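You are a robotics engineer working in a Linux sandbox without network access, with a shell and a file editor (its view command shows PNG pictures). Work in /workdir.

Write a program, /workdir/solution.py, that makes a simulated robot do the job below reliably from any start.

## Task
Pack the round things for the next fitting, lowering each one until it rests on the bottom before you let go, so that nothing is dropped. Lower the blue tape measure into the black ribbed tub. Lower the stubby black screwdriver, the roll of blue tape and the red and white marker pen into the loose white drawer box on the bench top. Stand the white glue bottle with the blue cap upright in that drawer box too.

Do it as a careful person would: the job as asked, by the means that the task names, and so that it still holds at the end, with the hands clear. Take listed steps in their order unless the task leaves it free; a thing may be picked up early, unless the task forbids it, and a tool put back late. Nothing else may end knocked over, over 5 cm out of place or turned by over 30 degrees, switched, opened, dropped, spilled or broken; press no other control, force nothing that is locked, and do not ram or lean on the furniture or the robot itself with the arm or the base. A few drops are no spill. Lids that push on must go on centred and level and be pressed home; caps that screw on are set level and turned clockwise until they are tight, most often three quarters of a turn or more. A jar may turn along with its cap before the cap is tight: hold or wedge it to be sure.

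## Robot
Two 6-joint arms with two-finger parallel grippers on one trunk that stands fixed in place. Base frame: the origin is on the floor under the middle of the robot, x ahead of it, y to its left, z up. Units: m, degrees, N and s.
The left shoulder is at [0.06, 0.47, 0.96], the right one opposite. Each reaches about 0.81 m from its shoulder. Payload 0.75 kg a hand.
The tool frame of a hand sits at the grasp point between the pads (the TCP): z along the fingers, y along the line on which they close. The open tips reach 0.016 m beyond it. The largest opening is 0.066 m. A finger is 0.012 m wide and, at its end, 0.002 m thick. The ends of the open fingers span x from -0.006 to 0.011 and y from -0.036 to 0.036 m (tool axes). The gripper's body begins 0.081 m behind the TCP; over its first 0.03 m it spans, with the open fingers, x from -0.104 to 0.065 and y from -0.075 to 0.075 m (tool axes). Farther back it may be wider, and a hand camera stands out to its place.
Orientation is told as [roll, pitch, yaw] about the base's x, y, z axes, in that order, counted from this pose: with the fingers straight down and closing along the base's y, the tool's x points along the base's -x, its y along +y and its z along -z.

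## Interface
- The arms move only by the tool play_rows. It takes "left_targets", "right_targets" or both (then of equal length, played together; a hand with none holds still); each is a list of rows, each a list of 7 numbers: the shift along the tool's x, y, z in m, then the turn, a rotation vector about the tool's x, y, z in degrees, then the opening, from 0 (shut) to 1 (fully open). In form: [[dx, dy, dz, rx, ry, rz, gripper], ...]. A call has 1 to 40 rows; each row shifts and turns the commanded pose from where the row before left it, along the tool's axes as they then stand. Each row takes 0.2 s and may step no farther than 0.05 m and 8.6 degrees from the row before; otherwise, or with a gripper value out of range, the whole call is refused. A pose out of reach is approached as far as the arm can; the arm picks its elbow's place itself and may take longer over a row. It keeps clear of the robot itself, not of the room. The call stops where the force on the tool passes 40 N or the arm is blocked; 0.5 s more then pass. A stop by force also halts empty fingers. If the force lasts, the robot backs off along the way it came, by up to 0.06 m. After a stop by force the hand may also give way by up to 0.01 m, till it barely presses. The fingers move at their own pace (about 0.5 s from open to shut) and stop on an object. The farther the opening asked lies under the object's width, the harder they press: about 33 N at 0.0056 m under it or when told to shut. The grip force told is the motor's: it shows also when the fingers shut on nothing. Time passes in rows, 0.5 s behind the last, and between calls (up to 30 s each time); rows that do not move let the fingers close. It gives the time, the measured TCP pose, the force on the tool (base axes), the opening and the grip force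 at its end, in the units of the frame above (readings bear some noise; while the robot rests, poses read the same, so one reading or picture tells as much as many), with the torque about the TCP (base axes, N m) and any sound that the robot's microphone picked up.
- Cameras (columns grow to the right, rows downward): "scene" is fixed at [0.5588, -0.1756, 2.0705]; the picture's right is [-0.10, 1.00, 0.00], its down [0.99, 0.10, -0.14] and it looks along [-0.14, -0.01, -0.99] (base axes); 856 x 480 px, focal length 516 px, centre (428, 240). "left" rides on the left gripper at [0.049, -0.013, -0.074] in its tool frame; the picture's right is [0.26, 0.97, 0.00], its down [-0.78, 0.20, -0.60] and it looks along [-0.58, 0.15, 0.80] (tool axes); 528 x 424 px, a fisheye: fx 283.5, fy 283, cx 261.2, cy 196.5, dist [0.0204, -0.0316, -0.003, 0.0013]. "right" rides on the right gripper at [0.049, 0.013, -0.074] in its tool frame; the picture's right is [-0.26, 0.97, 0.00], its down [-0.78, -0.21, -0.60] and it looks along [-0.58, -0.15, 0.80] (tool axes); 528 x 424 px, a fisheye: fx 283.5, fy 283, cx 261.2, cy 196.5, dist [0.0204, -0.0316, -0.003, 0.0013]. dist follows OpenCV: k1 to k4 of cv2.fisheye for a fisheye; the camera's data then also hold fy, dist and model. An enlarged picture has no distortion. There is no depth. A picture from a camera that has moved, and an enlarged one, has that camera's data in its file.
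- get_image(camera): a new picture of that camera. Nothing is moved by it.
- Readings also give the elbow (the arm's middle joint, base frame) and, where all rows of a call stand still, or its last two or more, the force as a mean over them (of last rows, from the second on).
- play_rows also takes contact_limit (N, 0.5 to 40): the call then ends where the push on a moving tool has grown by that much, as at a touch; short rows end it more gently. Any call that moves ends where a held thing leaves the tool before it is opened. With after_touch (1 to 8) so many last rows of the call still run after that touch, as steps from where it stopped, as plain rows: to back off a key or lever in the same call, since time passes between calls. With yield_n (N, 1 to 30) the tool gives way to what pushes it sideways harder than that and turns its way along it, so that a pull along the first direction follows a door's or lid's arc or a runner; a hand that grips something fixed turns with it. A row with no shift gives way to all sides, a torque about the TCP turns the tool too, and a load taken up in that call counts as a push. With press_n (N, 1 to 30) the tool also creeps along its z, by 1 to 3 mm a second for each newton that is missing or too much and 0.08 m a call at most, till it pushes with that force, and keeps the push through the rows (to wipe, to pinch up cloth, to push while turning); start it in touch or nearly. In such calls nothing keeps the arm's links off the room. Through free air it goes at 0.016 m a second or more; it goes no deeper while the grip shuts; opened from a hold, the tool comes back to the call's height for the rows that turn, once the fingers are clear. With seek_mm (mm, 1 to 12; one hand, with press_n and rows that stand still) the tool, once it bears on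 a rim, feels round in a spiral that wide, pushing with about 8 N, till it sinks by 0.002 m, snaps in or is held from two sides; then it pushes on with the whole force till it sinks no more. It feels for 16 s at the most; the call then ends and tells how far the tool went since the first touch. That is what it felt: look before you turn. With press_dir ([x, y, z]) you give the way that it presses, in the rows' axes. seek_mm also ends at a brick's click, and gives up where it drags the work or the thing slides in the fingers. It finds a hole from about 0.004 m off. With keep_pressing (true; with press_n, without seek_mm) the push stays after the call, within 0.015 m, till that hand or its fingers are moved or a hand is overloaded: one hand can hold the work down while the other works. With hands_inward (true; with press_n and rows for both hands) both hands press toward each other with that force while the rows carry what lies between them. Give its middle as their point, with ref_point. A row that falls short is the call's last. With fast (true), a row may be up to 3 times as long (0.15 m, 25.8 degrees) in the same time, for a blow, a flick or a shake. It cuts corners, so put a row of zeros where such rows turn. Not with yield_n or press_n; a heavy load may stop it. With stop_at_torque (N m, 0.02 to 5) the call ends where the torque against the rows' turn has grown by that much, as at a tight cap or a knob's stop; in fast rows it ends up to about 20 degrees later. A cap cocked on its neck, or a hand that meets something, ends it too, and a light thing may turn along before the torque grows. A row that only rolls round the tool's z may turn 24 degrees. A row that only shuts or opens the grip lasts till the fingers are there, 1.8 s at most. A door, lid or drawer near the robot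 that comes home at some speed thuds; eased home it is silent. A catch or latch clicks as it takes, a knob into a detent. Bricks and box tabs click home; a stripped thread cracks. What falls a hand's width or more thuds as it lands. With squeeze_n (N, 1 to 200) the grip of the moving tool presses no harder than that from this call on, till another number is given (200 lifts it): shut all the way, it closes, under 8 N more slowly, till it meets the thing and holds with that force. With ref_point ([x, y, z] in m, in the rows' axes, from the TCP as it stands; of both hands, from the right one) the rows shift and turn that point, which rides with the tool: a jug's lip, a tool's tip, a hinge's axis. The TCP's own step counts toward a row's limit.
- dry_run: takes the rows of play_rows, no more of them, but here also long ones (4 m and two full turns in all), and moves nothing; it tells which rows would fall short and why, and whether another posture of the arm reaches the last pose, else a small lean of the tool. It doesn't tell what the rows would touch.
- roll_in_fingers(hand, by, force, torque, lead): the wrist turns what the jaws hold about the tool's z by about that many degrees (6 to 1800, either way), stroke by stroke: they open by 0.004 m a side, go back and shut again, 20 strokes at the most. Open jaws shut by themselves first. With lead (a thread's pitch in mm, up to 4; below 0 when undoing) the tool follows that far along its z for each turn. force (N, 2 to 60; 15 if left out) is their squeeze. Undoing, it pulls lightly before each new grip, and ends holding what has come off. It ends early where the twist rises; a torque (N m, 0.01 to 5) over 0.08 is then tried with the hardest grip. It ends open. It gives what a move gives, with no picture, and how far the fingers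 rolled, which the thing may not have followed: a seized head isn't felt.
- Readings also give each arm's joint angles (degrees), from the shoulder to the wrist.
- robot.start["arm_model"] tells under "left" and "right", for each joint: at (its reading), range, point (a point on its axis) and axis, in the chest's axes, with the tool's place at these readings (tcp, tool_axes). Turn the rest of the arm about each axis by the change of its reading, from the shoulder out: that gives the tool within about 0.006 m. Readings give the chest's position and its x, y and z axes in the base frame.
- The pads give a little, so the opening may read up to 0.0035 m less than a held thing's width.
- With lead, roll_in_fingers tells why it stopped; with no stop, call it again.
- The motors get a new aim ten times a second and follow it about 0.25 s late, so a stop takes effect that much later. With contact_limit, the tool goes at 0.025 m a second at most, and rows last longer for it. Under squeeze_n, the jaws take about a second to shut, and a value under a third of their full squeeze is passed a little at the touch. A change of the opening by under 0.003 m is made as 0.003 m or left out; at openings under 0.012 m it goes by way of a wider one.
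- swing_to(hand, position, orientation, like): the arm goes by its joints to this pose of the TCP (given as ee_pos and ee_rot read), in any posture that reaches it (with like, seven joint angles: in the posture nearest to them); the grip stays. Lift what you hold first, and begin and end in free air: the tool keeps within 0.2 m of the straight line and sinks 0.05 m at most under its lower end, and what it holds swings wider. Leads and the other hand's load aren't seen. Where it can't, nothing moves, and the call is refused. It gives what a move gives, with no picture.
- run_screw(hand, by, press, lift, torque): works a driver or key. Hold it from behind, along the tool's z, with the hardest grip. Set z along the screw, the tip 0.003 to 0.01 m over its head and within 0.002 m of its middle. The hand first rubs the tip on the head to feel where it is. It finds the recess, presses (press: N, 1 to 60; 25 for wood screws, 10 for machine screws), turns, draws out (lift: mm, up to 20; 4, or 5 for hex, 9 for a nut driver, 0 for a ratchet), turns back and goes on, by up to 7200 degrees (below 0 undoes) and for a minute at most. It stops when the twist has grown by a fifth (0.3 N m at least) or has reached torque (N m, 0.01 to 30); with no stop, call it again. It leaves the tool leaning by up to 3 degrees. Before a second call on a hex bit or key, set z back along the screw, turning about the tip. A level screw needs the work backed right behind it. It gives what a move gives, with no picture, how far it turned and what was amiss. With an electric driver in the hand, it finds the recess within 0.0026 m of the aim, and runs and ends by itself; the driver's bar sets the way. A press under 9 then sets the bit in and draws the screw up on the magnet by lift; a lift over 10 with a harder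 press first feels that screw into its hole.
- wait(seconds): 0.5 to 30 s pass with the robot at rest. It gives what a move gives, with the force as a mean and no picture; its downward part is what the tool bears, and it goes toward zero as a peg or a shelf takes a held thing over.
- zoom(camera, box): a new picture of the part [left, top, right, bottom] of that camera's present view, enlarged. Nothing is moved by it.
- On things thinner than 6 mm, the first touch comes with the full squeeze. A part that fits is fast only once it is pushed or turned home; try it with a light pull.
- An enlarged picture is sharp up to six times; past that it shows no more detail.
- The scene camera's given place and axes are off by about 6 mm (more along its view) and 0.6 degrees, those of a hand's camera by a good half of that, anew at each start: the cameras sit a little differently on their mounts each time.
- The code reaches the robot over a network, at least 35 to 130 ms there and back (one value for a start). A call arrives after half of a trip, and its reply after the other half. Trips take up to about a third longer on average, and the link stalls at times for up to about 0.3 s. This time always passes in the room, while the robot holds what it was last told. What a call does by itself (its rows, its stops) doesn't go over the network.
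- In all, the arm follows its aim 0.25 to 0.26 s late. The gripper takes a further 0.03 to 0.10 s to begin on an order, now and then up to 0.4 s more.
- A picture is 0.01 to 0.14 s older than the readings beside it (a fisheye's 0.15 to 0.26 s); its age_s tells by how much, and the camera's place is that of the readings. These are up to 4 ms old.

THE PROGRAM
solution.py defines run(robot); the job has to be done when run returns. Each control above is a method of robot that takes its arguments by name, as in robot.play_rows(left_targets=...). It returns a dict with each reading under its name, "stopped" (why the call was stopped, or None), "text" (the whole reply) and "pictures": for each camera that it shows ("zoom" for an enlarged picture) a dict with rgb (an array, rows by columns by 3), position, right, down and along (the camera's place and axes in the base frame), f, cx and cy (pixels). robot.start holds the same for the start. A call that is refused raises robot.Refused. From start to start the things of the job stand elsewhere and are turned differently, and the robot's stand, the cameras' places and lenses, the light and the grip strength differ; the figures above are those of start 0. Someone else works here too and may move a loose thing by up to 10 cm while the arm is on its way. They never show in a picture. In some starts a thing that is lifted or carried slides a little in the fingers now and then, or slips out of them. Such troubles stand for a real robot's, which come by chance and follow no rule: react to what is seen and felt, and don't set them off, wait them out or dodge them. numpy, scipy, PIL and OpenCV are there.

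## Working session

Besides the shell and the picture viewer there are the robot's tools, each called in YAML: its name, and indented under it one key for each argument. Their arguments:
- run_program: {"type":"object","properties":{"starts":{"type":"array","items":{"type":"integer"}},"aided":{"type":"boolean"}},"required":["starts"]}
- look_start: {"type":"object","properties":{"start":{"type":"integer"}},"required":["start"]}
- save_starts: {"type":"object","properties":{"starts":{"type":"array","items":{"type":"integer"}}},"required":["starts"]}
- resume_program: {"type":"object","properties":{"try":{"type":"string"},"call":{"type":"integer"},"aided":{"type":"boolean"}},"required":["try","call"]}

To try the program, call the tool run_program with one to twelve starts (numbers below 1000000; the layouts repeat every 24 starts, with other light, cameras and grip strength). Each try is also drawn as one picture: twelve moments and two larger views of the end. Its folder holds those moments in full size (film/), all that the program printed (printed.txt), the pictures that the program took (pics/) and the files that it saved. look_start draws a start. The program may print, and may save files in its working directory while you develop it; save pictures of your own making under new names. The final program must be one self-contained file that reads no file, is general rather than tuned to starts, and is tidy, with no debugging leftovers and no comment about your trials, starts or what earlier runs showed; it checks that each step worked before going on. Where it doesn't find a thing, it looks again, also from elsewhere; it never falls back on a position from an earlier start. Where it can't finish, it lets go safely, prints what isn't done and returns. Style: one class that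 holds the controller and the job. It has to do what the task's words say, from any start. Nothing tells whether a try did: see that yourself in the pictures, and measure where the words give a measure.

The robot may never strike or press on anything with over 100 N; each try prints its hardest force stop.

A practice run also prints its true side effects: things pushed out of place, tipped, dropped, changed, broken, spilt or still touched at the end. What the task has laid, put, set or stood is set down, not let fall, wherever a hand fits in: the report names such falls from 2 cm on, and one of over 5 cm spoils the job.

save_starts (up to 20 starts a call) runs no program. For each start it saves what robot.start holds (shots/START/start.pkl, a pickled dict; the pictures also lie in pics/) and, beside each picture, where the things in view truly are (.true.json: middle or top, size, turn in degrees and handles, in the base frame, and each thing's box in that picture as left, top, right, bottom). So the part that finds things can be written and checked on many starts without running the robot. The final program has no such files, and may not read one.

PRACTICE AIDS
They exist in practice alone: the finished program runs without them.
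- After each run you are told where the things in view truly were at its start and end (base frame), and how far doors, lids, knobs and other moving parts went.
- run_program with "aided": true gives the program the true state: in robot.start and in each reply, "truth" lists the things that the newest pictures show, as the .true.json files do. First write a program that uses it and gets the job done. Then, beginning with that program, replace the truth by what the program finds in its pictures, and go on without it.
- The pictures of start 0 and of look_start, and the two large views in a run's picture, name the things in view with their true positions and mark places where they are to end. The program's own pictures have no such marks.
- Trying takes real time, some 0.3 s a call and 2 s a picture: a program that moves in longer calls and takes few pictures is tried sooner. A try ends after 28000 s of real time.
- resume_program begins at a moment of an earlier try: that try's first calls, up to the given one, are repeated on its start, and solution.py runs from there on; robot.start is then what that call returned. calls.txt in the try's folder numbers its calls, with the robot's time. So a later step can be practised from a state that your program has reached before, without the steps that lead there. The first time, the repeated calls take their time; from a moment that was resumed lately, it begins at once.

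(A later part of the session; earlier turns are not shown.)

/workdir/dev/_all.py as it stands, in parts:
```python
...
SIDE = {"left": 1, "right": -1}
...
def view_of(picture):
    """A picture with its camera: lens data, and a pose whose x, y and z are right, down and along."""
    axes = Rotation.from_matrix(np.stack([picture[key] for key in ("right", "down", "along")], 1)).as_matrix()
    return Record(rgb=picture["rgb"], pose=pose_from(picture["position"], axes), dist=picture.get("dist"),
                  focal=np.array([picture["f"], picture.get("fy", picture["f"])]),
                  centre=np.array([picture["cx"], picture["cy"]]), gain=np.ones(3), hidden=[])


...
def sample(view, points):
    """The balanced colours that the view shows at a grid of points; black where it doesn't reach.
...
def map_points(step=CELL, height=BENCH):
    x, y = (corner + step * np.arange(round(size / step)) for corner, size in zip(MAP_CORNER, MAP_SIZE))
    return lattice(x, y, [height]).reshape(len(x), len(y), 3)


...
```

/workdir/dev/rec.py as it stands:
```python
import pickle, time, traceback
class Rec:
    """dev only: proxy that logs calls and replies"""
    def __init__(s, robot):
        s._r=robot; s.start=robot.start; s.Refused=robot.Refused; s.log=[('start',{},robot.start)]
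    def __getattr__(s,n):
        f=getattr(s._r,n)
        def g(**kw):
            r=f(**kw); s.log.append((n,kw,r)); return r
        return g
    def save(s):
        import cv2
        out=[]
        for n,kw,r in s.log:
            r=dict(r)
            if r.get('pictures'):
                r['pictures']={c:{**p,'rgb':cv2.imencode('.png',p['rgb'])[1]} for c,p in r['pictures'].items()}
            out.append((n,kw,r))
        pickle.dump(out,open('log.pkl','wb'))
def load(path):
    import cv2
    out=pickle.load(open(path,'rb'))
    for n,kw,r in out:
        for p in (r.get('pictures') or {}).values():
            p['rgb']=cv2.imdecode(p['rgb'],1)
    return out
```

```bash
cd /workdir/dev; cat > ex.py <<'E'
from off import *
rows=[]
for f in glob.glob('/workdir/shots/*/start.pkl'):
    s=pickle.load(open(f,'rb')); v=view_of(s['pictures']['scene']); c=sample(v,map_points(0.005)[40:120,60:260])-1
    c=c[c[...,0]>0]; hs=[(np.median(s['pictures'][h]['rgb'][:130,:,1]),(s['pictures'][h]['rgb'][...,1]>250).mean()) for h in SIDE]
    rows.append((float(np.median(c[:,2])),float((c[:,1]>250).mean()),max(h[1] for h in hs),min(h[0] for h in hs),f.split('/')[-2]))
print(len(rows))
for k,name in enumerate(('blue median','burnt share','hand burnt','hand median')):
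    rows.sort(key=lambda r:r[k]); print(name,[(round(float(r[k]),2),r[4]) for r in rows[:4]],[(round(float(r[k]),2),r[4]) for r in rows[-8:]])
E
python ex.py; (time python tv2.py $(seq 200 359)) 2>&1
```

```text
300
blue median [(69.0, '154'), (80.0, '247'), (82.0, '242'), (86.0, '180')] [(154.0, '340'), (154.0, '124'), (155.0, '220'), (157.0, '109'), (158.0, '316'), (163.0, '134'), (172.0, '238'), (245.0, '179')]
burnt share [(0.0, '154'), (0.0, '247'), (0.0, '242'), (0.0, '180')] [(0.2, '27'), (0.2, '124'), (0.21, '168'), (0.21, '253'), (0.26, '207'), (0.27, '111'), (0.28, '109'), (0.84, '179')]
hand burnt [(0.0, '23'), (0.0, '279'), (0.0, '137'), (0.0, '338')] [(0.1, '18'), (0.1, '224'), (0.11, '318'), (0.11, '340'), (0.12, '160'), (0.13, '116'), (0.14, '128'), (0.16, '313')]
hand median [(53.0, '341'), (55.0, '125'), (56.0, '293'), (57.0, '173')] [(134.0, '331'), (134.0, '128'), (136.0, '340'), (138.0, '254'), (141.0, '238'), (144.0, '213'), (152.0, '117'), (156.0, '106')]
Still running in the background as job /tmp/bash_jobs.1000/60529a6688ef (pid 11394).
```

```bash
cat /tmp/bash_jobs.1000/60529a6688ef/stdout | tail -60; cat /tmp/bash_jobs.1000/60529a6688ef/stderr | tail; cd /workdir/dev; ls; wc -l p1_head.py p2_vision.py p3_rest.py
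```

```text
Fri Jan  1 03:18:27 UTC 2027
300
blue median [(69.0, '154'), (80.0, '247'), (82.0, '242'), (86.0, '180')] [(154.0, '340'), (154.0, '124'), (155.0, '220'), (157.0, '109'), (158.0, '316'), (163.0, '134'), (172.0, '238'), (245.0, '179')]
burnt share [(0.0, '154'), (0.0, '247'), (0.0, '242'), (0.0, '180')] [(0.2, '27'), (0.2, '124'), (0.21, '168'), (0.21, '253'), (0.26, '207'), (0.27, '111'), (0.28, '109'), (0.84, '179')]
hand burnt [(0.0, '23'), (0.0, '279'), (0.0, '137'), (0.0, '338')] [(0.1, '18'), (0.1, '224'), (0.11, '318'), (0.11, '340'), (0.12, '160'), (0.13, '116'), (0.14, '128'), (0.16, '313')]
hand median [(53.0, '341'), (55.0, '125'), (56.0, '293'), (57.0, '173')] [(134.0, '331'), (134.0, '128'), (136.0, '340'), (138.0, '254'), (141.0, '238'), (144.0, '213'), (152.0, '117'), (156.0, '106')]
time 7.434105964004994 box [0.49 0.5  0.51 0.52 0.54]
tub 87 good pct [0.56 0.62 0.72] bad pct [0.   0.47 0.52] fails [] wrong while hidden []
tape measure 154 good pct [0.61 0.65 0.73] bad pct [0.31 0.61 0.71] fails [] wrong while hidden []
screwdriver 141 good pct [0.52 0.58 0.69] bad pct [0.45 0.52 0.64] fails [] wrong while hidden []
tape roll 108 good pct [0.72 0.8  0.87] bad pct [0. 0. 0.] fails [] wrong while hidden []
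marker 121 good pct [0.67 0.74 0.84] bad pct [0.35 0.5  0.58] fails [] wrong while hidden []
glue bottle 152 good pct [0.58 0.63 0.69] bad pct [0.44 0.59 0.71] fails [(216, 'WRONG', 0.69)] wrong while hidden []

real	9m58.787s
user	19m10.351s
sys	0m9.533s
__pycache__
_all.py
b179.py
bb.py
build.sh
c179.py
cache
cl.py
col.py
colours.pkl
common.py
cp.py
cs.py
dp.py
dp2.py
dp3.py
dp4.py
ds.py
e1.py
e2.py
e3.py
e4.py
e5.py
e6.py
ed.py
ex.py
fo.py
fr.py
fr2.py
fr3.py
fr4.py
fr5.py
fr6.py
gf.py
grip.py
inject.py
kin.py
lg.py
mc.py
mc2.py
mc3.py
mc4.py
mk.py
mkset.py
mv.py
off.py
ov.py
ov2.py
p1.bak3
p1.bak4
p1_head.py
p2.bak3
p2.bak4
p2_vision.py
p3.bak3
p3.bak4
p3_rest.py
ph.py
plat.py
rec.py
reg.py
rf.py
rim.npy
rim.py
s6.py
sl.py
sm.sh
t5.py
t6.py
tail_collect.py
tail_dev.py
tail_fr.py
tb.py
tips.py
tm.py
tp.py
tp2.py
ts.py
tv.py
tv2.py
tv3.py
tv4.py
v2.py
v3.py
  447 p1_head.py
  279 p2_vision.py
  562 p3_rest.py
 1288 total
```

```bash
cd /workdir/dev; cat p1_head.py
```

```text
"""Packs a tape measure into a tub, and a screwdriver, a roll of tape, a marker and a glue bottle into a drawer box.

The overhead camera measures where everything lies, and its picture of the bench top is the frame of reference.
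Each arm is calibrated against that picture by matching the wood grain that its hand camera sees. Every thing is then
moved by a grasp and a resting place that are checked for reach and clearance, and is lowered until it is felt to rest.

Lengths are in metres and angles in radians. A pose is a 4 x 4 matrix; most helpers also take stacks of poses.
"""
import itertools
from types import SimpleNamespace as Record

import cv2
import numpy as np
from scipy.optimize import least_squares
from scipy.spatial.transform import Rotation

DEG = np.pi / 180


# ---------------------------------------------------------------------------------------------------------- geometry

def turn(axis, angle):
    """Pose that turns about the x (0), y (1) or z (2) axis."""
    angle = np.asarray(angle, float)
    pose = np.broadcast_to(np.eye(4), angle.shape + (4, 4)).copy()
    i, j = (axis + 1) % 3, (axis + 2) % 3
    pose[..., i, i] = pose[..., j, j] = np.cos(angle)
    pose[..., j, i], pose[..., i, j] = np.sin(angle), -np.sin(angle)
    return pose


def shift(x=0.0, y=0.0, z=0.0):
    """Pose that shifts without turning."""
    offset = np.stack(np.broadcast_arrays(x, y, z), -1)
    pose = np.broadcast_to(np.eye(4), offset.shape[:-1] + (4, 4)).copy()
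    pose[..., :3, 3] = offset
    return pose


def pose_from(position, rotation):
    pose = shift(*np.moveaxis(np.asarray(position, float), -1, 0))
    pose[..., :3, :3] = rotation
    return pose


def pointing_down(yaw=0.0, lean=0.0, roll=0.0):
    """Tool orientation: fingers down, then rolled sideways, leant forward and turned about the vertical."""
    return turn(2, yaw) @ turn(1, -np.asarray(lean)) @ turn(0, roll) @ turn(1, np.pi)


def carry(pose, points):
    """The points, given in a pose's own frame, in the frame outside it."""
    return points @ np.swapaxes(pose[..., :3, :3], -1, -2) + pose[..., None, :3, 3]


def heading(pose):
    return np.arctan2(pose[..., 1, 0], pose[..., 0, 0])


def wrap(angle):
    return (angle + np.pi) % (2 * np.pi) - np.pi


def lattice(*axes):
    """All combinations of the given coordinates, one a row."""
    return np.stack(np.meshgrid(*axes, indexing="ij"), -1).reshape(-1, len(axes))


def lathe(axis, *profile):
    """Points on a body of revolution about the x (0) or z (2) axis, from pairs of (place on the axis, radius)."""
    angle = np.arange(24) * np.pi / 12
    rings = [np.stack([np.full(24, at), r * np.cos(angle), r * np.sin(angle)], 1) for at, r in profile]
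    return np.roll(np.vstack(rings), axis, 1)


def climb(score, start, steps, rounds=5):
    """Pattern search for the parameters with the highest score; the steps are halved in each round."""
    directions = lattice(*[[-1, 0, 1]] * len(steps))
    directions = directions[np.isin(np.abs(directions).sum(1), (1, 2))]
    best, top = np.array(start, float), score(start)
    for halving in range(rounds):
        moves = np.unique(directions * steps, axis=0) / 2 ** halving
        improved = True
        while improved:
            improved = False
            for move in moves:
                value = score(best + move)
                if value > top:
                    best, top, improved = best + move, value, True
    return best, top


# ------------------------------------------------------------------------------------------------------------- robot

SIDE = {"left": 1, "right": -1}
FULL_OPENING = 0.066
FINGER_X = 0.0022                                       # the fingers' middle line in the tool frame
TIP_CORNERS = np.array([[0.0076, -0.034, 0.016], [0.0076, 0.034, 0.016]])      # as a hand camera sees them, open
PLATFORM_FRONT, PLATFORM_TOP = 0.185, 0.84
# Working ranges of azimuth, shoulder, elbow, forearm roll, wrist pitch and wrist roll. The elbow stays bent, since
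# joint friction reads as a large force on a stretched arm, and the wrist stays away from its singularity.
JOINT_LOW = np.array([-120, -45, 41, -100, 22, -165]) * DEG
JOINT_HIGH = np.array([120, 66, 150, 100, 120, 165]) * DEG
FAST, MODERATE, SLOW, CREEP = 0.035, 0.02, 0.01, 0.006          # metres a row
JOINT_COMFORT = np.array([5, 5, 20, 50, 15, 60]) * DEG           # nearer to the ends of the ranges, a pose costs more
HOVER = {"pick": 0.08, "bench": 0.05, "tub": 0.1, "box": 0.125}  # the hand comes straight down from these heights
GAPS = np.array([2, 4, 6, 8, 10, 13, 16, 20, 25, 30]) / 1000    # the steps in which room is measured
SLIDE = 0.02                                                    # a load may come to hang that much lower on the way
RELAY_COST = 2.0                                                # what it costs to put a thing down and take it anew
MOST_TRIES = 8                                                  # for each thing
# Poses of the left hand from which it looks at the bench: x, y, z, and yaw and lean in degrees. The right mirrors them.
LOOKOUTS = [(0.29, 0.27, 1.07, -70, 0), (0.33, 0.36, 1.07, 10, 0), (0.37, 0.30, 1.07, -85, 20),
            (0.33, 0.10, 1.06, 25, 0), (0.34, 0.08, 1.06, -100, 15)]


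def forward(arm, joints):
    """Tool pose for the joint angles."""
    q = np.moveaxis(np.asarray(joints), -1, 0)
    upper, fore, hand = (shift(z=length) for length in arm.links)
    return (shift(*arm.shoulder) @ turn(2, q[0]) @ turn(1, q[1]) @ upper @ turn(1, q[2]) @ fore
            @ turn(2, q[3]) @ turn(1, q[4]) @ turn(2, q[5]) @ hand)


def wrist_offset(arm, tool):
    return tool[..., :3, 3] - arm.links[2] * tool[..., :3, 2] - arm.shoulder


def inverse(arm, tool):
    """Joint angles for a tool pose, elbow up. A pose out of reach gives a straight elbow."""
    upper, fore, _ = arm.links
    x, y, z = np.moveaxis(wrist_offset(arm, tool), -1, 0)
    azimuth = np.arctan2(y, x)
    elbow = np.arccos(np.clip((x * x + y * y + z * z - upper ** 2 - fore ** 2) / (2 * upper * fore), -1, 1))
    shoulder = np.arctan2(np.hypot(x, y), z) - np.arctan2(fore * np.sin(elbow), upper + fore * np.cos(elbow))
    w = turn(1, -shoulder - elbow) @ turn(2, -azimuth) @ tool
    return np.stack([azimuth, shoulder, elbow, np.arctan2(w[..., 1, 2], w[..., 0, 2]),
                     np.arccos(np.clip(w[..., 2, 2], -1, 1)), np.arctan2(w[..., 2, 1], -w[..., 2, 0])], -1)


def lean_into_reach(arm, tools):
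    """The poses, each leant outward about its TCP by as much as it takes to keep the elbow bent."""
    tools = tools.copy()
    outward = tools[:, :3, 3] - arm.shoulder
    azimuth = np.arctan2(outward[:, 1], outward[:, 0])
    nudge = (turn(2, azimuth) @ turn(1, -0.5 * DEG) @ turn(2, -azimuth))[:, :3, :3]
    for _ in range(60):
        stretched = inverse(arm, tools)[:, 2] < JOINT_LOW[2]
        if not stretched.any():
            break
        tools[stretched, :3, :3] = nudge[stretched] @ tools[stretched, :3, :3]
    return tools


def trailing(joints, direction):
    """How far each joint comes to rest behind its command, from friction and weight, after moving in that direction."""
    weight = np.sin(joints[1])
    return np.where(direction > 0, [0.1, 0.23 - 0.67 * weight, 0.1, 0.2, 0.1, 0.1],
                    [-0.1, -1.33 - 1.85 * weight, -0.77, -0.2, -0.35, -0.1]) * DEG


def sweep(arm, start, end):
    """Closely spaced tool poses from start to end, going round the shoulder and never unwinding the wrist."""
    def polar(tool):
        x, y, z = tool[:3, 3] - arm.shoulder
        roll, pitch, yaw = Rotation.from_matrix((tool @ turn(1, np.pi))[:3, :3]).as_euler("xyz")
        azimuth, wrist = np.arctan2(y, x), inverse(arm, tool)[5]
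        return np.array([np.hypot(x, y), azimuth, z, wrap(yaw - azimuth + wrist) - wrist, -pitch, roll])

    a, b = polar(start), polar(end)
    count = int(np.linalg.norm((b - a) * [1, 0.6, 1, 0.12, 0.2, 0.2]) / 0.008) + 2
    radius, azimuth, z, yaw, lean, roll = np.linspace(a, b, count).T
    places = shift(*arm.shoulder) @ shift(radius * np.cos(azimuth), radius * np.sin(azimuth), z)
    return lean_into_reach(arm, places @ pointing_down(azimuth + yaw, lean, roll))


def finger_points(opening):
    """Points on the outline of both wedge-shaped fingers, in the tool frame."""
    depth, across, outer = lattice(np.linspace(0, 0.09, 10), [-1, 0, 1], [0, 1]).T
    half_width = np.interp(depth, [0, 0.071, 0.09], [0.006, 0.029, 0.022])
    flank = opening / 2 + np.where(outer, np.interp(depth, [0, 0.066], [0.003, 0.029]), 0.001 + 0.07 * depth)
    return np.stack([np.stack([FINGER_X + across * half_width, side * flank, 0.016 - depth], 1) for side in (-1, 1)])


HAND_POINTS = np.vstack([
    lattice([-0.02, FINGER_X, 0.024], np.linspace(-0.077, 0.077, 13), [-0.075]),            # finger rail
    lattice([-0.033, 0.037], np.linspace(-0.077, 0.077, 9), [-0.1]),
    lattice([0.035, 0.05, 0.066], [-0.024, -0.008, 0.008, 0.024], [-0.073, -0.092]),        # hand camera
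    lattice([-0.107, -0.085, -0.06], [-0.025, 0, 0.025], [-0.096, -0.13]),                  # bracket
    lattice([-0.033, 0, 0.033], [-0.033, 0.033], np.linspace(-0.115, -0.235, 7)),           # wrist
])


# ------------------------------------------------------------------------------------------------------------ things

BENCH = 0.82
BOX_HALF, BOX_WALL, BOX_RUNNER, BOX_HEIGHT, BOX_FLOOR = np.array([0.2525, 0.1725]), 0.0135, 0.011, 0.1, 0.008
TUB_INNER, TUB_RIM, TUB_RADIUS, TUB_HEIGHT, TUB_FLOOR = 0.048, 0.061, 0.067, 0.071, 0.004
FLOOR = {"bench": BENCH, "tub": BENCH + TUB_FLOOR, "box": BENCH + BOX_FLOOR}
CLUTTER_HEIGHT = 0.04                                   # of the tools and parts that lie about
WALL_GAP = 0.11                                         # from the bench's left edge to the wall of the room
JOB = {"tape measure": "tub", "screwdriver": "box", "tape roll": "box", "marker": "box", "glue bottle": "box"}
STEP = {"tape measure": 1, "screwdriver": 2, "tape roll": 2, "marker": 2, "glue bottle": 3}

UNSEEN, WOOD, WHITE, DARK, BLUE, RED = range(6)
# For each paint: how well a pixel of each label above agrees with it, and the mix of the logarithms of red, green
# and blue that steps up at its edge.
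PAINT = {"black": ((0, -1, -0.5, 1, 0, -1), (-1.3, 0, 0)), "black or blue": ((0, -0.5, 0, 1, 1, -1), (-1.5, 0, 0.3)),
         "blue": ((0, -1, -1, 0, 1, -1), (-1.5, 0, 0.75)), "red": ((0, -0.5, -0.5, -0.5, -1, 1), (1.5, -1.7, 0)),
         "white": ((0, -0.5, 1, 0, 0, 0), (-1.5, 0, 3)), "steel": ((0, 0, 1, 1, 1, -1), (-3, 0, 1)),
         "hole": ((0, 1, 1, 0, -1, 0), (1.5, 0, -0.75))}


def tape_case():
    """Points on the tape measure's case: an arch on a flat foot, with a disc on either side."""
    angle = np.arange(9) * np.pi / 8
    arch = np.stack([0.034 * np.cos(angle) - 0.001, 0.031 + 0.034 * np.sin(angle)], 1)
    x, z = np.vstack([arch, [[-0.035, 0.015], [-0.032, 0], [-0.01, 0], [0.013, 0], [0.036, 0], [0.036, 0.018]]]).T
    discs = carry(shift(z=0.034) @ turn(0, 90 * DEG), lathe(2, (-0.0175, 0.021), (0.0175, 0.021)))
    return np.vstack([np.stack([x, np.full(len(x), y), z], 1) for y in (-0.0145, 0.0145)] + [discs])


# parts: convex pieces with their paint and their weight in a match, in the order in which they cover each other.
# rests: the ways in which the thing can lie, first the one that it is to end in.
# key: the labels, the place and the inner, outer and surrounding radius of the patch by which it is first spotted.
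# squeeze: how hard the fingers close on it, in newtons.
SHAPES = {
    "tub": Record(
        parts=[("black", 0.3, lathe(2, (0, 0.054), (0.071, 0.067))), ("black", 0.7, lathe(2, (0.071, 0.067)))],
        rests=[shift()], round=True, key=((DARK, BLUE), (0, 0, 0.06), 0.025, 0.06, 0.08)),
    "tape measure": Record(
        parts=[("black or blue", 0.75, tape_case()),
               ("blue", 0.25, carry(shift(0.02, 0, 0.057) @ turn(1, 33 * DEG), lathe(2, (0, 0.0085), (0.003, 0.0075))))],
        rests=[shift()], round=False, key=((DARK, BLUE), (0, 0, 0.05), 0, 0.016, 0.045), squeeze=30),
    "screwdriver": Record(
        parts=[("steel", 0.3, carry(shift(z=-0.005), lathe(0, (0, 0.003), (0.0475, 0.003)))),
               ("black", 0.7, lathe(0, (-0.0475, 0.011), (-0.042, 0.016), (-0.028, 0.0175), (0.003, 0.012)))],
        rests=[shift(z=0.0165)], round=False, key=((DARK,), (-0.023, 0, 0), 0, 0.016, 0.032), squeeze=30),
    "tape roll": Record(
        parts=[("blue", 0.7, lathe(2, (0, 0.055), (0.024, 0.055))), ("hole", 0.3, lathe(2, (0.024, 0.041)))],
        rests=[shift()], round=True, key=((BLUE,), (0, 0, 0.02), 0.043, 0.054, 0.065), squeeze=25),
    "marker": Record(
        parts=[("white", 0.35, lathe(0, (-0.058, 0.008), (0.018, 0.008))),
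               ("red", 0.45, lathe(0, (0.021, 0.0092), (0.0675, 0.0085))),
               ("red", 0.2, lathe(0, (-0.0675, 0.007), (-0.059, 0.007)))],
        rests=[shift(z=0.009)], round=False, key=((RED,), (0.044, 0, 0), 0, 0.009, 0.026), squeeze=30),
    "glue bottle": Record(
        parts=[("white", 0.3, lathe(2, (0, 0.026), (0.005, 0.028), (0.11, 0.028), (0.127, 0.015))),
               ("blue", 0.4, lathe(2, (0.127, 0.014), (0.142, 0.014))),
               ("blue", 0.3, lathe(2, (0.142, 0.0095), (0.17, 0.0085)))],
        rests=[shift(), shift(x=-0.085, z=0.028) @ turn(1, 90 * DEG)], round=True,
        key=((BLUE,), (0, 0, 0.142), 0, 0.011, 0.035), squeeze=20),
}

# The grips on each thing, in its own frame: x and y of the place that is gripped, the height of the fingertips, the
# tool z that comes over that place, the width there, a cost, and the tool's leans in degrees with their costs.
LEANS = {0: 0, 14: 0.1, -14: 0.2, 28: 0.4, -28: 0.6, 40: 1.0, -40: 1.2}
GRIPS = {
    "tape measure": [(0, 0, 0.031, 0, 0.032, 0, LEANS)],
    "screwdriver": [(-0.026, 0, -0.0115, 0, 0.035, 0, LEANS)],
    "tape roll": [(0, 0.0465, 0.006, -0.004, 0.017, 0, {0: 0, 12: 0.2, -12: 0.3, 24: 0.7, -24: 0.9, 34: 1.5})],
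    "marker": [(x, 0, -0.007, 0, 0.017, cost, LEANS) for x, cost in ((0.002, 0), (-0.035, 0.6), (0.038, 0.6))],
    "glue bottle": [(0, 0, 0.128, 0.008, 0.028, 0, {30: 0, 42: 0.1, 15: 0.3, 52: 0.6}),
                    (0, 0, 0.065, 0.002, 0.056, 1.5, {52: 0, 45: 0.3, 60: 0.3})],
}
# Less sure grips, for a thing that lies so close to something that the fingers have no room for the others.
SPARE_GRIPS = {
    "tape measure": [(0, 0, 0.045, 0.006, 0.031, 3, LEANS)],
    "screwdriver": [(-0.005, 0, -0.009, 0.004, 0.029, 3, LEANS), (0.024, 0, -0.012, 0.008, 0.005, 6, LEANS)],
    "marker": [(x, 0, -0.006, 0.006, 0.017, 3, LEANS) for x in (-0.054, 0.058)],
}


def outline_points(name):
    """Points on a thing's surface, close enough together for judging clearances."""
    pieces = []
    for *_, points in SHAPES[name].parts:
        first, second = np.array_split(points, 2)
        pieces += [points[::3], ((first + second) / 2)[::4]]
    return np.vstack(pieces)


def grips_on(name, spare):
    """The ways to hold a thing: its pose in the tool frame, the width gripped and a cost."""
    for x, y, tips, pad, width, cost, leans in GRIPS[name] + (SPARE_GRIPS.get(name, []) if spare else []):
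        for yaw, lean in itertools.product((0,) if SHAPES[name].round else (0, 180), leans):
            attitude = pointing_down(yaw * DEG, lean * DEG)
            ahead = carry(attitude, np.array([[FINGER_X, 0, pad]]))[0]
            lowest = carry(attitude, finger_points(width)[0])[:, 2].min()
            tool = shift(x - ahead[0], y - ahead[1], tips - lowest) @ attitude
            yield Record(name=name, pose=np.linalg.inv(tool), width=width, cost=cost + leans[lean])


def gaps_to(name, poses, points):
    """How far each set of points (columns) stays from the thing at each of its resting poses (rows)."""
    outline = outline_points(name)
    low, high = outline.min(0), outline.max(0)
    radius = (high - low)[1] / 2
    gaps = []
    for inverse_pose in np.linalg.inv(poses):
        x, y, z = np.moveaxis(carry(inverse_pose, points), -1, 0)
        aside = np.hypot(x - np.clip(x, low[0] + radius, high[0] - radius), y) - radius
        gaps.append(np.maximum(aside, z - high[2]).min(-1))
    return np.array(gaps)


def clearance(terrain, points):
    """The widest of the GAPS that each set of points keeps from the terrain, or zero."""
    ceilings = terrain.ceilings[cells_of(points)]
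    return np.append(0, GAPS)[(points[..., 2:] > ceilings).all(-2).sum(-1)]


def crowding(gap, least, ample):
    """Cost of a gap: none if it is ample, 1 at its least, and out of the question below that."""
    return np.where(gap < least, np.inf, (np.maximum(ample - gap, 0) / (ample - least)) ** 2)


# ---------------------------------------------------------------------------------------------------------- pictures

MAP_CORNER, MAP_SIZE, CELL = np.array([0.1, -0.8]), np.array([0.85, 1.55]), 0.002       # the part of the room that is mapped
WOOD_COLOUR = np.array([190.0, 140.0, 95.0])            # pictures are balanced so that the bench top has this colour
FISHEYE_RIM = 1.05                                      # in focal lengths; beyond it a hand camera's picture fades out


def view_of(picture):
    """A picture with its camera: lens data, and a pose whose x, y and z are right, down and along."""
    axes = Rotation.from_matrix(np.stack([picture[key] for key in ("right", "down", "along")], 1)).as_matrix()
    return Record(rgb=picture["rgb"], pose=pose_from(picture["position"], axes), dist=picture.get("dist"),
                  focal=np.array([picture["f"], picture.get("fy", picture["f"])]),
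                  centre=np.array([picture["cx"], picture["cy"]]), gain=np.ones(3), hidden=[])


def project(view, points):
    """Pixel coordinates of the points; whole numbers are the middles of pixels."""
    local = (points - view.pose[:3, 3]) @ view.pose[:3, :3]
    if view.dist is None:
        scale = 1 / np.maximum(local[..., 2:], 1e-3)
    else:
        radius = np.linalg.norm(local[..., :2], axis=-1, keepdims=True) + 1e-9
        angle = np.arctan2(radius, local[..., 2:])
        scale = angle * np.polyval([*view.dist[::-1], 1], np.minimum(angle, 1.5) ** 2) / radius
    return local[..., :2] * scale * view.focal + view.centre - 0.5


def sample(view, points):
    """The balanced colours that the view shows at a grid of points; black where it doesn't reach.

    Where red is burnt out it is kept above blue, since the gain would otherwise tint the highlights.
    """
    pixels = project(view, points).astype(np.float32)
    raw = cv2.remap(view.rgb, pixels[..., 0], pixels[..., 1], cv2.INTER_LINEAR, borderMode=cv2.BORDER_REPLICATE)
    inside = ((pixels >= 0) & (pixels <= np.array(view.rgb.shape[1::-1]) - 1)).all(-1)
    inside &= np.linalg.norm((pixels - view.centre) / view.focal, axis=-1) < (np.inf if view.dist is None else FISHEYE_RIM)
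    colours = (raw + 1.0) * view.gain * inside[..., None]
    colours[..., 0] = np.maximum(colours[..., 0], (raw[..., 0] > 240) * 1.2 * colours[..., 2])
    return colours.astype(np.float32)


def cells_of(points):
    """Rows and columns of the map's cells under the points."""
    cells = np.clip((points[..., :2] - MAP_CORNER) / CELL + 0.5, 0, MAP_SIZE / CELL - 1).astype(int)
    return cells[..., 0], cells[..., 1]


def map_points(step=CELL, height=BENCH):
    x, y = (corner + step * np.arange(round(size / step)) for corner, size in zip(MAP_CORNER, MAP_SIZE))
    return lattice(x, y, [height]).reshape(len(x), len(y), 3)


def disc(radius):
    """A round patch of the map's cells."""
    size = round(radius / CELL)
    return (np.hypot(*np.mgrid[-size:size + 1, -size:size + 1]) < size + 0.4).astype(np.uint8)


def balance(colours):
    """The gain that gives the wood among these pixels its standard colour."""
    colours = colours.reshape(-1, 3).astype(float)
    red, green, blue = colours.T
    warm = colours[(red > 70) & (green > 0.6 * red) & (green < 0.92 * red) & (blue < green)]
    if len(warm) < 100:
        raise RuntimeError("the bench top can't be seen")
    coolness = warm[:, 2] / warm[:, 0]
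    return WOOD_COLOUR / np.median(warm[np.abs(coolness - np.percentile(coolness, 20)) < 0.05], 0)


def label(colours):
    red, green, blue = np.moveaxis(cv2.GaussianBlur(colours, (0, 0), 0.7), -1, 0)
    wood = blue < np.interp(green, [35, 50, 100, 200], [0.5, 0.72, 0.76, 0.82]) * green
    return np.select([colours[..., 0] == 0, blue > 0.92 * red + 5, (green < 0.6 * red) & (red > 90), wood, red < 115],
                     [UNSEEN, BLUE, RED, WOOD, DARK], WHITE).astype(np.uint8)


def grain(colours):
    """The fine pattern of the wood at even contrast, zero off the wood, and where the wood is."""
    def blur(image, sigma):
        return cv2.GaussianBlur(image, (0, 0), sigma)

    wood = cv2.erode((label(blur(colours, 1.5) * (colours > 0)) == WOOD).astype(np.uint8), np.ones((7, 7), np.uint8))
    wood = wood.astype(np.float32)
    light = np.log(colours[..., 1] + 0.5 * colours[..., 2] + 8) * wood
    detail = (blur(light, 1.3) / (blur(wood, 1.3) + 1e-4) - blur(light, 5) / (blur(wood, 5) + 1e-4)) * wood
    contrast = np.sqrt(blur(detail ** 2, 12) / (blur(wood, 12) + 1e-3)) + 0.004
    return np.tanh(detail / contrast / 2), wood


def fill(canvas, pixels, value):
    """Fills the convex hull of the pixels, and gives its corners."""
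    hull = cv2.convexHull(np.round(np.clip(pixels, -2000, 2000) * 16).astype(np.int32))
    cv2.fillConvexPoly(canvas, hull, value, shift=4)
    return hull[:, 0] / 16


def walk_round(corners, count=40):
    """Evenly spaced points on a convex polygon, and the outward normals there."""
    loop = np.vstack([corners, corners[:1]])
    distance = np.concatenate([[0], np.cumsum(np.hypot(*np.diff(loop, axis=0).T))])
    points = np.stack([np.interp(np.arange(count) / count * distance[-1], distance, values) for values in loop.T], 1)
    across = (np.roll(points, -1, 0) - np.roll(points, 1, 0))[:, ::-1] * [1, -1]
    return points, across / (np.hypot(*across.T)[:, None] + 1e-9)


def appraise(near, name, pose):
    """How well a thing at that pose explains a close-up: its parts must have their colours and edges, and end there.

    The score is 1 at the best. With it come the shares of the thing that are seen, and that show bare ground instead.
    """
    parts, canvas = SHAPES[name].parts, np.zeros_like(near.labels)
    outlines = [fill(canvas, project(near, carry(pose, points)), 6 * number)
                for number, (*_, points) in enumerate(parts, 1)]
    coded = canvas + near.labels
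    counts = cv2.calcHist([coded], [0], None, [24], [0, 24]).reshape(4, 6)[1:]
    match = Record(score=0, seen=0, bare=0)
    for number, ((paint, weight, _), outline, count) in enumerate(zip(parts, outlines, counts), 1):
        agreement, mix = PAINT[paint]
        points, normals = walk_round(outline)
        probes = (points + np.array([-2.5, -1, 1, 2.5, 6])[:, None, None] * normals).astype(np.float32)
        inside, *_, outside = cv2.remap(coded, probes, None, cv2.INTER_NEAREST)
        exposed = inside // 6 <= number
        shades = cv2.remap(near.shades, probes, None, cv2.INTER_LINEAR, borderValue=(np.nan,) * 3) @ mix
        spill = np.isin(outside, (DARK, RED) if near.in_box else (DARK, RED, WHITE)) * (name in ("tape measure", "screwdriver"))
        edges = (np.tanh(shades[0] + shades[1] - shades[2] - shades[3]) - spill)[exposed]
        share = count / (count.sum() + 1e-9)
        match.score += weight * 0.4 * (share @ agreement) / max(share[WOOD:].sum(), 0.6)
        match.score += weight * 0.6 * np.nansum(edges) / max(np.isfinite(edges).sum(), 0.5 * len(edges), 10)
        match.seen += weight * share[WOOD:].sum()
        match.bare += weight * (share[WOOD] * (agreement[WOOD] < 0) + share[WHITE] * (near.in_box and paint == "black"))
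    return match
```

```bash
cd /workdir/dev; cat p2_vision.py
```

```text
# --------------------------------------------------------------------------------------------------- controller and job

class Packer:
    """Does the job. A step that doesn't work out raises RuntimeError, and the job then starts from a new survey."""

    def __init__(self, robot):
        self.robot = robot
        self.reading = robot.start
        self.arms = {hand: self.new_arm(hand) for hand in SIDE}
        self.things = {}            # what the last survey found: name -> pose, way of resting, height of its support
        self.scene = self.bench_grain = None
        self.bench_corner, self.clutter = shift(0.2, 0.5), np.zeros(map_points().shape[:2], bool)
        self.tries, self.relays, self.delays = (dict.fromkeys(JOB, 0) for _ in range(3))
        self.lowered = set()        # the things that have been set down in their containers

    def new_arm(self, hand):
        """An arm as its motors tell it ("read"), as it truly is ("true"), and the state of its control."""
        model, start = self.robot.start["arm_model"][hand], self.robot.start
        places = np.array([model["point"][1], model["point"][3], model["point"][5], model["tcp"]])
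        read = Record(shoulder=places[0] + start["chest position"], links=np.linalg.norm(np.diff(places, axis=0), axis=1))
        tool = self.read_tool(hand)
        return Record(hand=hand, read=read, true=read, offsets=np.zeros(6), errors=np.zeros(16),
                      mount=np.linalg.inv(tool) @ view_of(start["pictures"][hand]).pose, mount_error=np.eye(4),
                      gain=None, sightings=[], tip_pixels=None, command=tool, adrift=True,
                      opening=FULL_OPENING, held=None)

    # ---- seeing

    def photograph_scene(self):
        """The overhead view at twice its resolution, put together from four enlarged quarters."""
        height, width = self.robot.start["pictures"]["scene"]["rgb"].shape[:2]
        quarters = [[view_of(self.robot.zoom(camera="scene", box=[x, y, x + width // 2, y + height // 2])
                             ["pictures"]["zoom"]) for x in (0, width // 2)] for y in (0, height // 2)]
        view = quarters[0][0]
        view.rgb = np.vstack([np.hstack([quarter.rgb for quarter in row]) for row in quarters])
        view.gain = balance(sample(view, map_points(0.005)[20:120]))
        return view

    def photograph_from(self, arm):
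        """The hand camera's view, from where that camera is believed to be, with what the hand hides."""
        view = view_of(self.robot.get_image(camera=arm.hand)["pictures"][arm.hand])
        view.joints = inverse(arm.read, view.pose @ np.linalg.inv(arm.mount))
        view.pose = self.camera_pose(arm, view.joints)
        view.gain = balance(view.rgb) if arm.gain is None else arm.gain
        tool = forward(arm.true, view.joints + arm.offsets)
        view.hidden = list(carry(tool, finger_points(self.reading[f"{arm.hand}_width"])[:, :48]))
        if arm.held:
            view.hidden += [carry(tool @ arm.held.pose, points) for *_, points in SHAPES[arm.held.name].parts]
        return view

    @staticmethod
    def camera_pose(arm, joints):
        return forward(arm.true, joints + arm.offsets) @ arm.mount_error @ arm.mount

    def close_up(self, view, centre, radius, dark=False):
        """An undistorted view of the surroundings of a point at a millimetre a pixel, as labels and log colours.

        Unseen is what the hand or the box's walls hide, and the dark floor beyond the bench if a dark thing is sought.
        """
        eye, size = view.pose[:3, 3], int(radius * 1000)
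        aim = Rotation.align_vectors([centre - eye], [[0, 0, 1]])[0].as_matrix()
        focal = np.linalg.norm(centre - eye) * 1000
        near = Record(pose=pose_from(eye, aim), dist=None, focal=focal, centre=size + 0.5,
                      in_box=self.support_at(centre) > BENCH)
        down, right = (np.mgrid[:2 * size, :2 * size] - size) / focal
        rays = np.stack([right, down, np.ones_like(down)], -1) @ aim.T
        colours = sample(view, eye + rays)
        near.labels, hidden = label(colours), np.zeros(down.shape, np.uint8)
        for points in view.hidden:
            fill(hidden, project(near, points), 1)
        near.labels[cv2.dilate(hidden, np.ones((9, 9), np.uint8)) > 0] = UNSEEN
        ground, level, rim = (eye + rays * (height - eye[2]) / np.minimum(rays[..., 2:], -1e-3)
                              for height in (BENCH, centre[2], BENCH + BOX_HEIGHT))
        if centre[2] < BENCH + BOX_HEIGHT:
            least, most = np.sort([self.depth_in_box(level), self.depth_in_box(rim)], 0)
            near.labels[(least < 0.002) & (most > -BOX_WALL - 0.002)] = UNSEEN
        if dark:
            near.labels[(self.bench_margin(ground) < 0.002) & (near.labels != BLUE)] = UNSEEN
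        near.shades = np.log(cv2.GaussianBlur(colours, (0, 0), 0.6) + 10)
        near.shades[near.labels == UNSEEN] = np.nan
        return near

    def bench_margin(self, points):
        """How far inside the bench top's edges the points lie."""
        return (carry(np.linalg.inv(self.bench_corner), points)[..., :2] * [1, -1]).min(-1)

    def survey(self):
        """Finds the bench, the box and the things in a new overhead picture."""
        self.scene = self.photograph_scene()
        labels = label(sample(self.scene, map_points()))
        if self.bench_grain is None:
            self.bench_corner = self.find_bench(labels)
            self.bench_grain = grain(sample(self.scene, map_points(0.001)))[0]
        expected, self.things = self.things, {}
        self.find_things([self.scene], expected)
        self.clutter = self.find_clutter(labels)

    @staticmethod
    def find_bench(labels):
        """The pose of the bench top's front left corner; to the right and to the back the top goes beyond reach."""
        wood = cv2.morphologyEx((labels == WOOD).astype(np.uint8), cv2.MORPH_OPEN, np.ones((5, 5), np.uint8))
        _, regions, sizes, _ = cv2.connectedComponentsWithStats(wood)
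        wood = np.isin(regions, 1 + np.flatnonzero(sizes[1:, cv2.CC_STAT_AREA] > 2000))
        points = map_points()[wood]
        if len(points) < 10000:
            raise RuntimeError("the bench top can't be seen")
        edges = []
        for yaw in np.arange(-5, 5.1, 0.25) * DEG:
            x, y, _ = carry(turn(2, -yaw), points).T
            front, left = np.percentile(x, 0.2), np.percentile(y, 99.8)
            edges.append(((x < front + 0.006).sum() + (y > left - 0.006).sum(), yaw, front, left))
        _, yaw, front, left = max(edges)
        return turn(2, yaw) @ shift(front, left)

    def find_things(self, views, expected=()):
        """Adds to the known things those that are still missing, show in a view and are contradicted by none."""
        if box := self.things.get("box") or self.find_box(views):
            self.things["box"] = box
        else:
            return
        missing = [name for name in SHAPES if name not in self.things and not self.holder_of(name)]
        found = [thing for view in views for thing in self.matches(missing, view, expected)]
        self.candidates = found
        for thing in sorted(found, key=lambda thing: -thing.quality):
            if thing.quality > 0.5 and thing.name not in self.things and not self.is_taken(thing):
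                if not any(self.is_bare(thing, view) for view in views):
                    self.things[thing.name] = thing
        for view in views:
            if "tub" in self.things and "tape measure" in missing:
                self.look_into_tub(view)

    def matches(self, names, view, expected):
        """What could be the named things. It counts for a match if it rests in the usual way, or where it was expected."""
        points = map_points()
        labels = label(sample(view, points))
        labels[(self.bench_margin(points) < 0) & (labels < BLUE)] = UNSEEN
        found = [thing for name in names for spot in self.spot(name, points, labels) for thing in self.fit(name, view, spot)]
        found += [self.refit(self.look_at(expected[name], view), expected[name]) for name in names if name in expected]
        for thing in found:
            stayed = thing.name in expected and np.linalg.norm((thing.pose - expected[thing.name].pose)[:3, 3]) < 0.012
            thing.quality += 0.08 * stayed - 0.06 * thing.way
        return found

    def look_into_tub(self, view):
        """Against the black tub, only the tape measure's blue trim shows that it is in there."""
        tub = self.things["tub"].pose
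        near = self.close_up(view, tub[:3, 3] + [0, 0, TUB_HEIGHT], TUB_RADIUS + 0.02)
        mouth = np.zeros_like(near.labels)
        fill(mouth, project(near, carry(tub, lathe(2, (TUB_HEIGHT, TUB_RIM - 0.004)))), 1)
        if np.count_nonzero(near.labels[mouth > 0] == BLUE) > 150:
            self.things["tape measure"] = Record(name="tape measure", pose=tub @ shift(z=TUB_FLOOR), way=0,
                                                 support=FLOOR["tub"])

    def search(self, name):
        """Looks for a missing thing with the hand cameras, from several sides."""
        views = []
        for arm in self.arms.values():
            if not arm.held:
                views += [self.look_from(arm, lookout) for lookout in LOOKOUTS]
                self.park(arm)
        for view in views:
            view.hidden += [carry(thing.pose, points) for other, thing in self.things.items() if other in JOB
                            for *_, points in SHAPES[other].parts]
        self.find_things([self.scene] + views)
        if name not in self.things:
            raise RuntimeError(f"the {name} can't be found")

    def look_from(self, arm, lookout):
        x, y, z, yaw, lean = lookout
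        side = SIDE[arm.hand]
        self.travel(arm, shift(x, side * y, z) @ pointing_down(side * yaw * DEG, lean * DEG), FULL_OPENING)
        return self.photograph_from(arm)

    def is_taken(self, thing):
        """Whether the thing's place is taken: by a wall of the box, or by a known thing that accounts for what is seen."""
        depths = self.depth_in_box(carry(thing.pose, outline_points(thing.name)))
        if depths.max() > 0.008 - BOX_WALL and depths.min() < -0.008:
            return True
        key = carry(thing.pose, np.array([SHAPES[thing.name].key[1]]))[0, :2]
        return any(np.linalg.norm(carry(other.pose, np.array([SHAPES[name].key[1]]))[0, :2] - key) < 0.02
                   for name, other in self.things.items() if name in JOB and thing.name in JOB)

    @staticmethod
    def find_box(views):
        """The box, found by its rim, which is wood-coloured all round a white inside; None if the views don't show it."""
        colours = np.array([sample(view, map_points(CELL, BENCH + BOX_HEIGHT)) for view in views])
        coolness, lit = colours[..., 2] / (colours[..., 1] + 1e-3), colours[..., 0] > 100
        warmth = (np.clip((0.815 - coolness) / 0.09, -0.5, 0.5) * lit).sum(0) / lit.sum(0).clip(1).astype(np.float32)
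        along, depth = lattice(np.linspace(-0.95, 0.95, 40), [0.002, 0.005, 0.009]).T
        inner = BOX_HALF - BOX_WALL
        bands = np.array([np.vstack([np.roll(np.stack([side * (inner[k] + out * depth), along * inner[1 - k]], 1), k, 1)
                                     for k in (0, 1) for side in (-1, 1)]) for out in (1, -1)])

        def contrast(place):
            cells = ((bands @ turn(2, place[2])[:2, :2].T + place[:2] - MAP_CORNER) / CELL).astype(np.float32)
            on_rim, inside = cv2.remap(warmth, cells[..., 1], cells[..., 0], cv2.INTER_LINEAR)
            return np.mean(on_rim - inside)

        coarse, guesses = cv2.resize(warmth, None, fx=0.5, fy=0.5, interpolation=cv2.INTER_AREA), []
        for yaw in np.arange(0, 180, 2) * DEG:
            kernel = np.zeros((161, 161), np.float32)
            cells = np.round(bands @ turn(2, yaw)[:2, :2].T / (2 * CELL)).astype(int) + 80
            kernel[cells[..., 0], cells[..., 1]] = [[1], [-1]]
            _, top, _, (column, row) = cv2.minMaxLoc(cv2.filter2D(coarse, -1, kernel, borderType=cv2.BORDER_CONSTANT))
            guesses.append((top, *(MAP_CORNER + 2 * CELL * np.array([row, column])), yaw))
        (x, y, yaw), quality = climb(contrast, np.array(max(guesses)[1:]), [0.004, 0.004, DEG])
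        return Record(pose=shift(x, y, BENCH) @ turn(2, yaw), quality=quality) if quality > 0.3 else None

    @staticmethod
    def spot(name, points, labels):
        """A few places on the bench top in line with a patch of the thing's key colour and size."""
        colours, _, inner, outer, around = SHAPES[name].key
        radius = np.hypot(*np.mgrid[-48:49, -48:49]) * 0.002
        patch, ring = (radius >= inner) & (radius <= outer), (radius > around) & (radius < around + 0.012)
        kernel = patch / patch.sum() - 0.7 * ring / ring.sum()
        response = cv2.filter2D(np.isin(labels, colours).astype(np.float32), -1, kernel.astype(np.float32))
        response[points[..., 0] > 0.85] = 0
        spots = []
        while len(spots) < 6 and response.max() > 0.35:
            column, row = cv2.minMaxLoc(response)[3]
            spots.append(points[row, column])
            cv2.circle(response, (column, row), 22, 0, -1)
        return spots

    def fit(self, name, view, spot):
        """For each way of resting and either way round, the pose of the thing near the spot that best matches the view."""
        shape, eye = SHAPES[name], view.pose[:3, 3]
        for way, rest in enumerate(shape.rests):
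            key = carry(rest, np.array([shape.key[1]]))[0]
            support = self.support_at(spot + (eye - spot) * key[2] / (eye[2] - BENCH))
            place = spot + (eye - spot) * (support + key[2] - BENCH) / (eye[2] - BENCH)
            radius = np.linalg.norm(outline_points(name) - shape.key[1], axis=1).max() + 0.03
            near = self.close_up(view, place, radius, name in ("tub", "tape measure", "screwdriver"))
            offsets, yaws = np.array([-0.007, 0, 0.007]), np.arange(1 if shape.round and way == 0 else 24) * 15 * DEG
            x, y, yaws = lattice(place[0] + offsets, place[1] + offsets, yaws).T
            poses = shift(x, y, support) @ turn(2, yaws) @ shift(*-key[:2]) @ rest
            scores = np.array([appraise(near, name, pose).score for pose in poses])
            for index in {scores.argmax(), np.argmax(scores - (np.cos(yaws - yaws[scores.argmax()]) > 0))}:
                if scores[index] > 0.15:
                    yield self.refit(near, Record(name=name, pose=poses[index], way=way, support=support))

    @staticmethod
    def refit(near, thing):
        """The thing, slid and turned on its support to where it best matches a close-up, with the match's quality."""
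        name, middle = thing.name, thing.pose[:3, 3]

        def pose_at(move):
            return shift(*middle) @ shift(move[0], move[1]) @ turn(2, move[2]) @ shift(*-middle) @ thing.pose

        steps = [0.008, 0.008, 0 if SHAPES[name].round and thing.way == 0 else 14 * DEG]
        move, quality = climb(lambda move: appraise(near, name, pose_at(move)).score, np.zeros(3), steps)
        seen = appraise(near, name, pose_at(move)).seen
        return Record(**{**vars(thing), "pose": pose_at(move), "quality": quality - max(0.6 - seen, 0), "seen": seen})

    def support_at(self, place):
        """Height of what a thing at that place rests on."""
        return FLOOR["box" if self.depth_in_box(place[None])[0] > 0 else "bench"]

    def depth_in_box(self, points):
        """How far inside the box's walls the points lie, seen from above."""
        local = carry(np.linalg.inv(self.things["box"].pose), points)
        return (BOX_HALF - BOX_WALL - np.abs(local[..., :2])).min(-1)

    def find_clutter(self, labels):
        """Map of all that lies on the bench and is none of the known things. Small pale patches are sunlight."""
        known, eye = np.zeros_like(labels), self.scene.pose[:3, 3]
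        box = lattice([-1, 1], [-1, 1], [0, 1]) * [BOX_HALF[0] + BOX_RUNNER, BOX_HALF[1], BOX_HEIGHT]
        for name, thing in self.things.items():
            outline = carry(thing.pose, box if name == "box" else outline_points(name))
            shadow = eye + (outline - eye) * (BENCH - eye[2]) / (outline[:, 2:] - eye[2])
            fill(known, (shadow[:, 1::-1] - MAP_CORNER[::-1]) / CELL, 1)
        known = np.where(labels == WHITE, cv2.dilate(known, disc(0.006)), cv2.dilate(known, disc(0.016)))     # with shadows
        other = (labels > WOOD) & (known == 0) & (self.bench_margin(map_points()) > 0.01)
        other = cv2.morphologyEx(other.astype(np.uint8), cv2.MORPH_OPEN, disc(0.004))
        _, regions, sizes, _ = cv2.connectedComponentsWithStats(other)
        coloured = np.bincount(regions.ravel(), labels.ravel() > WHITE)
        return (other > 0) & ((coloured > 25) | (sizes[:, cv2.CC_STAT_AREA] * CELL ** 2 > 0.012))[regions]
```

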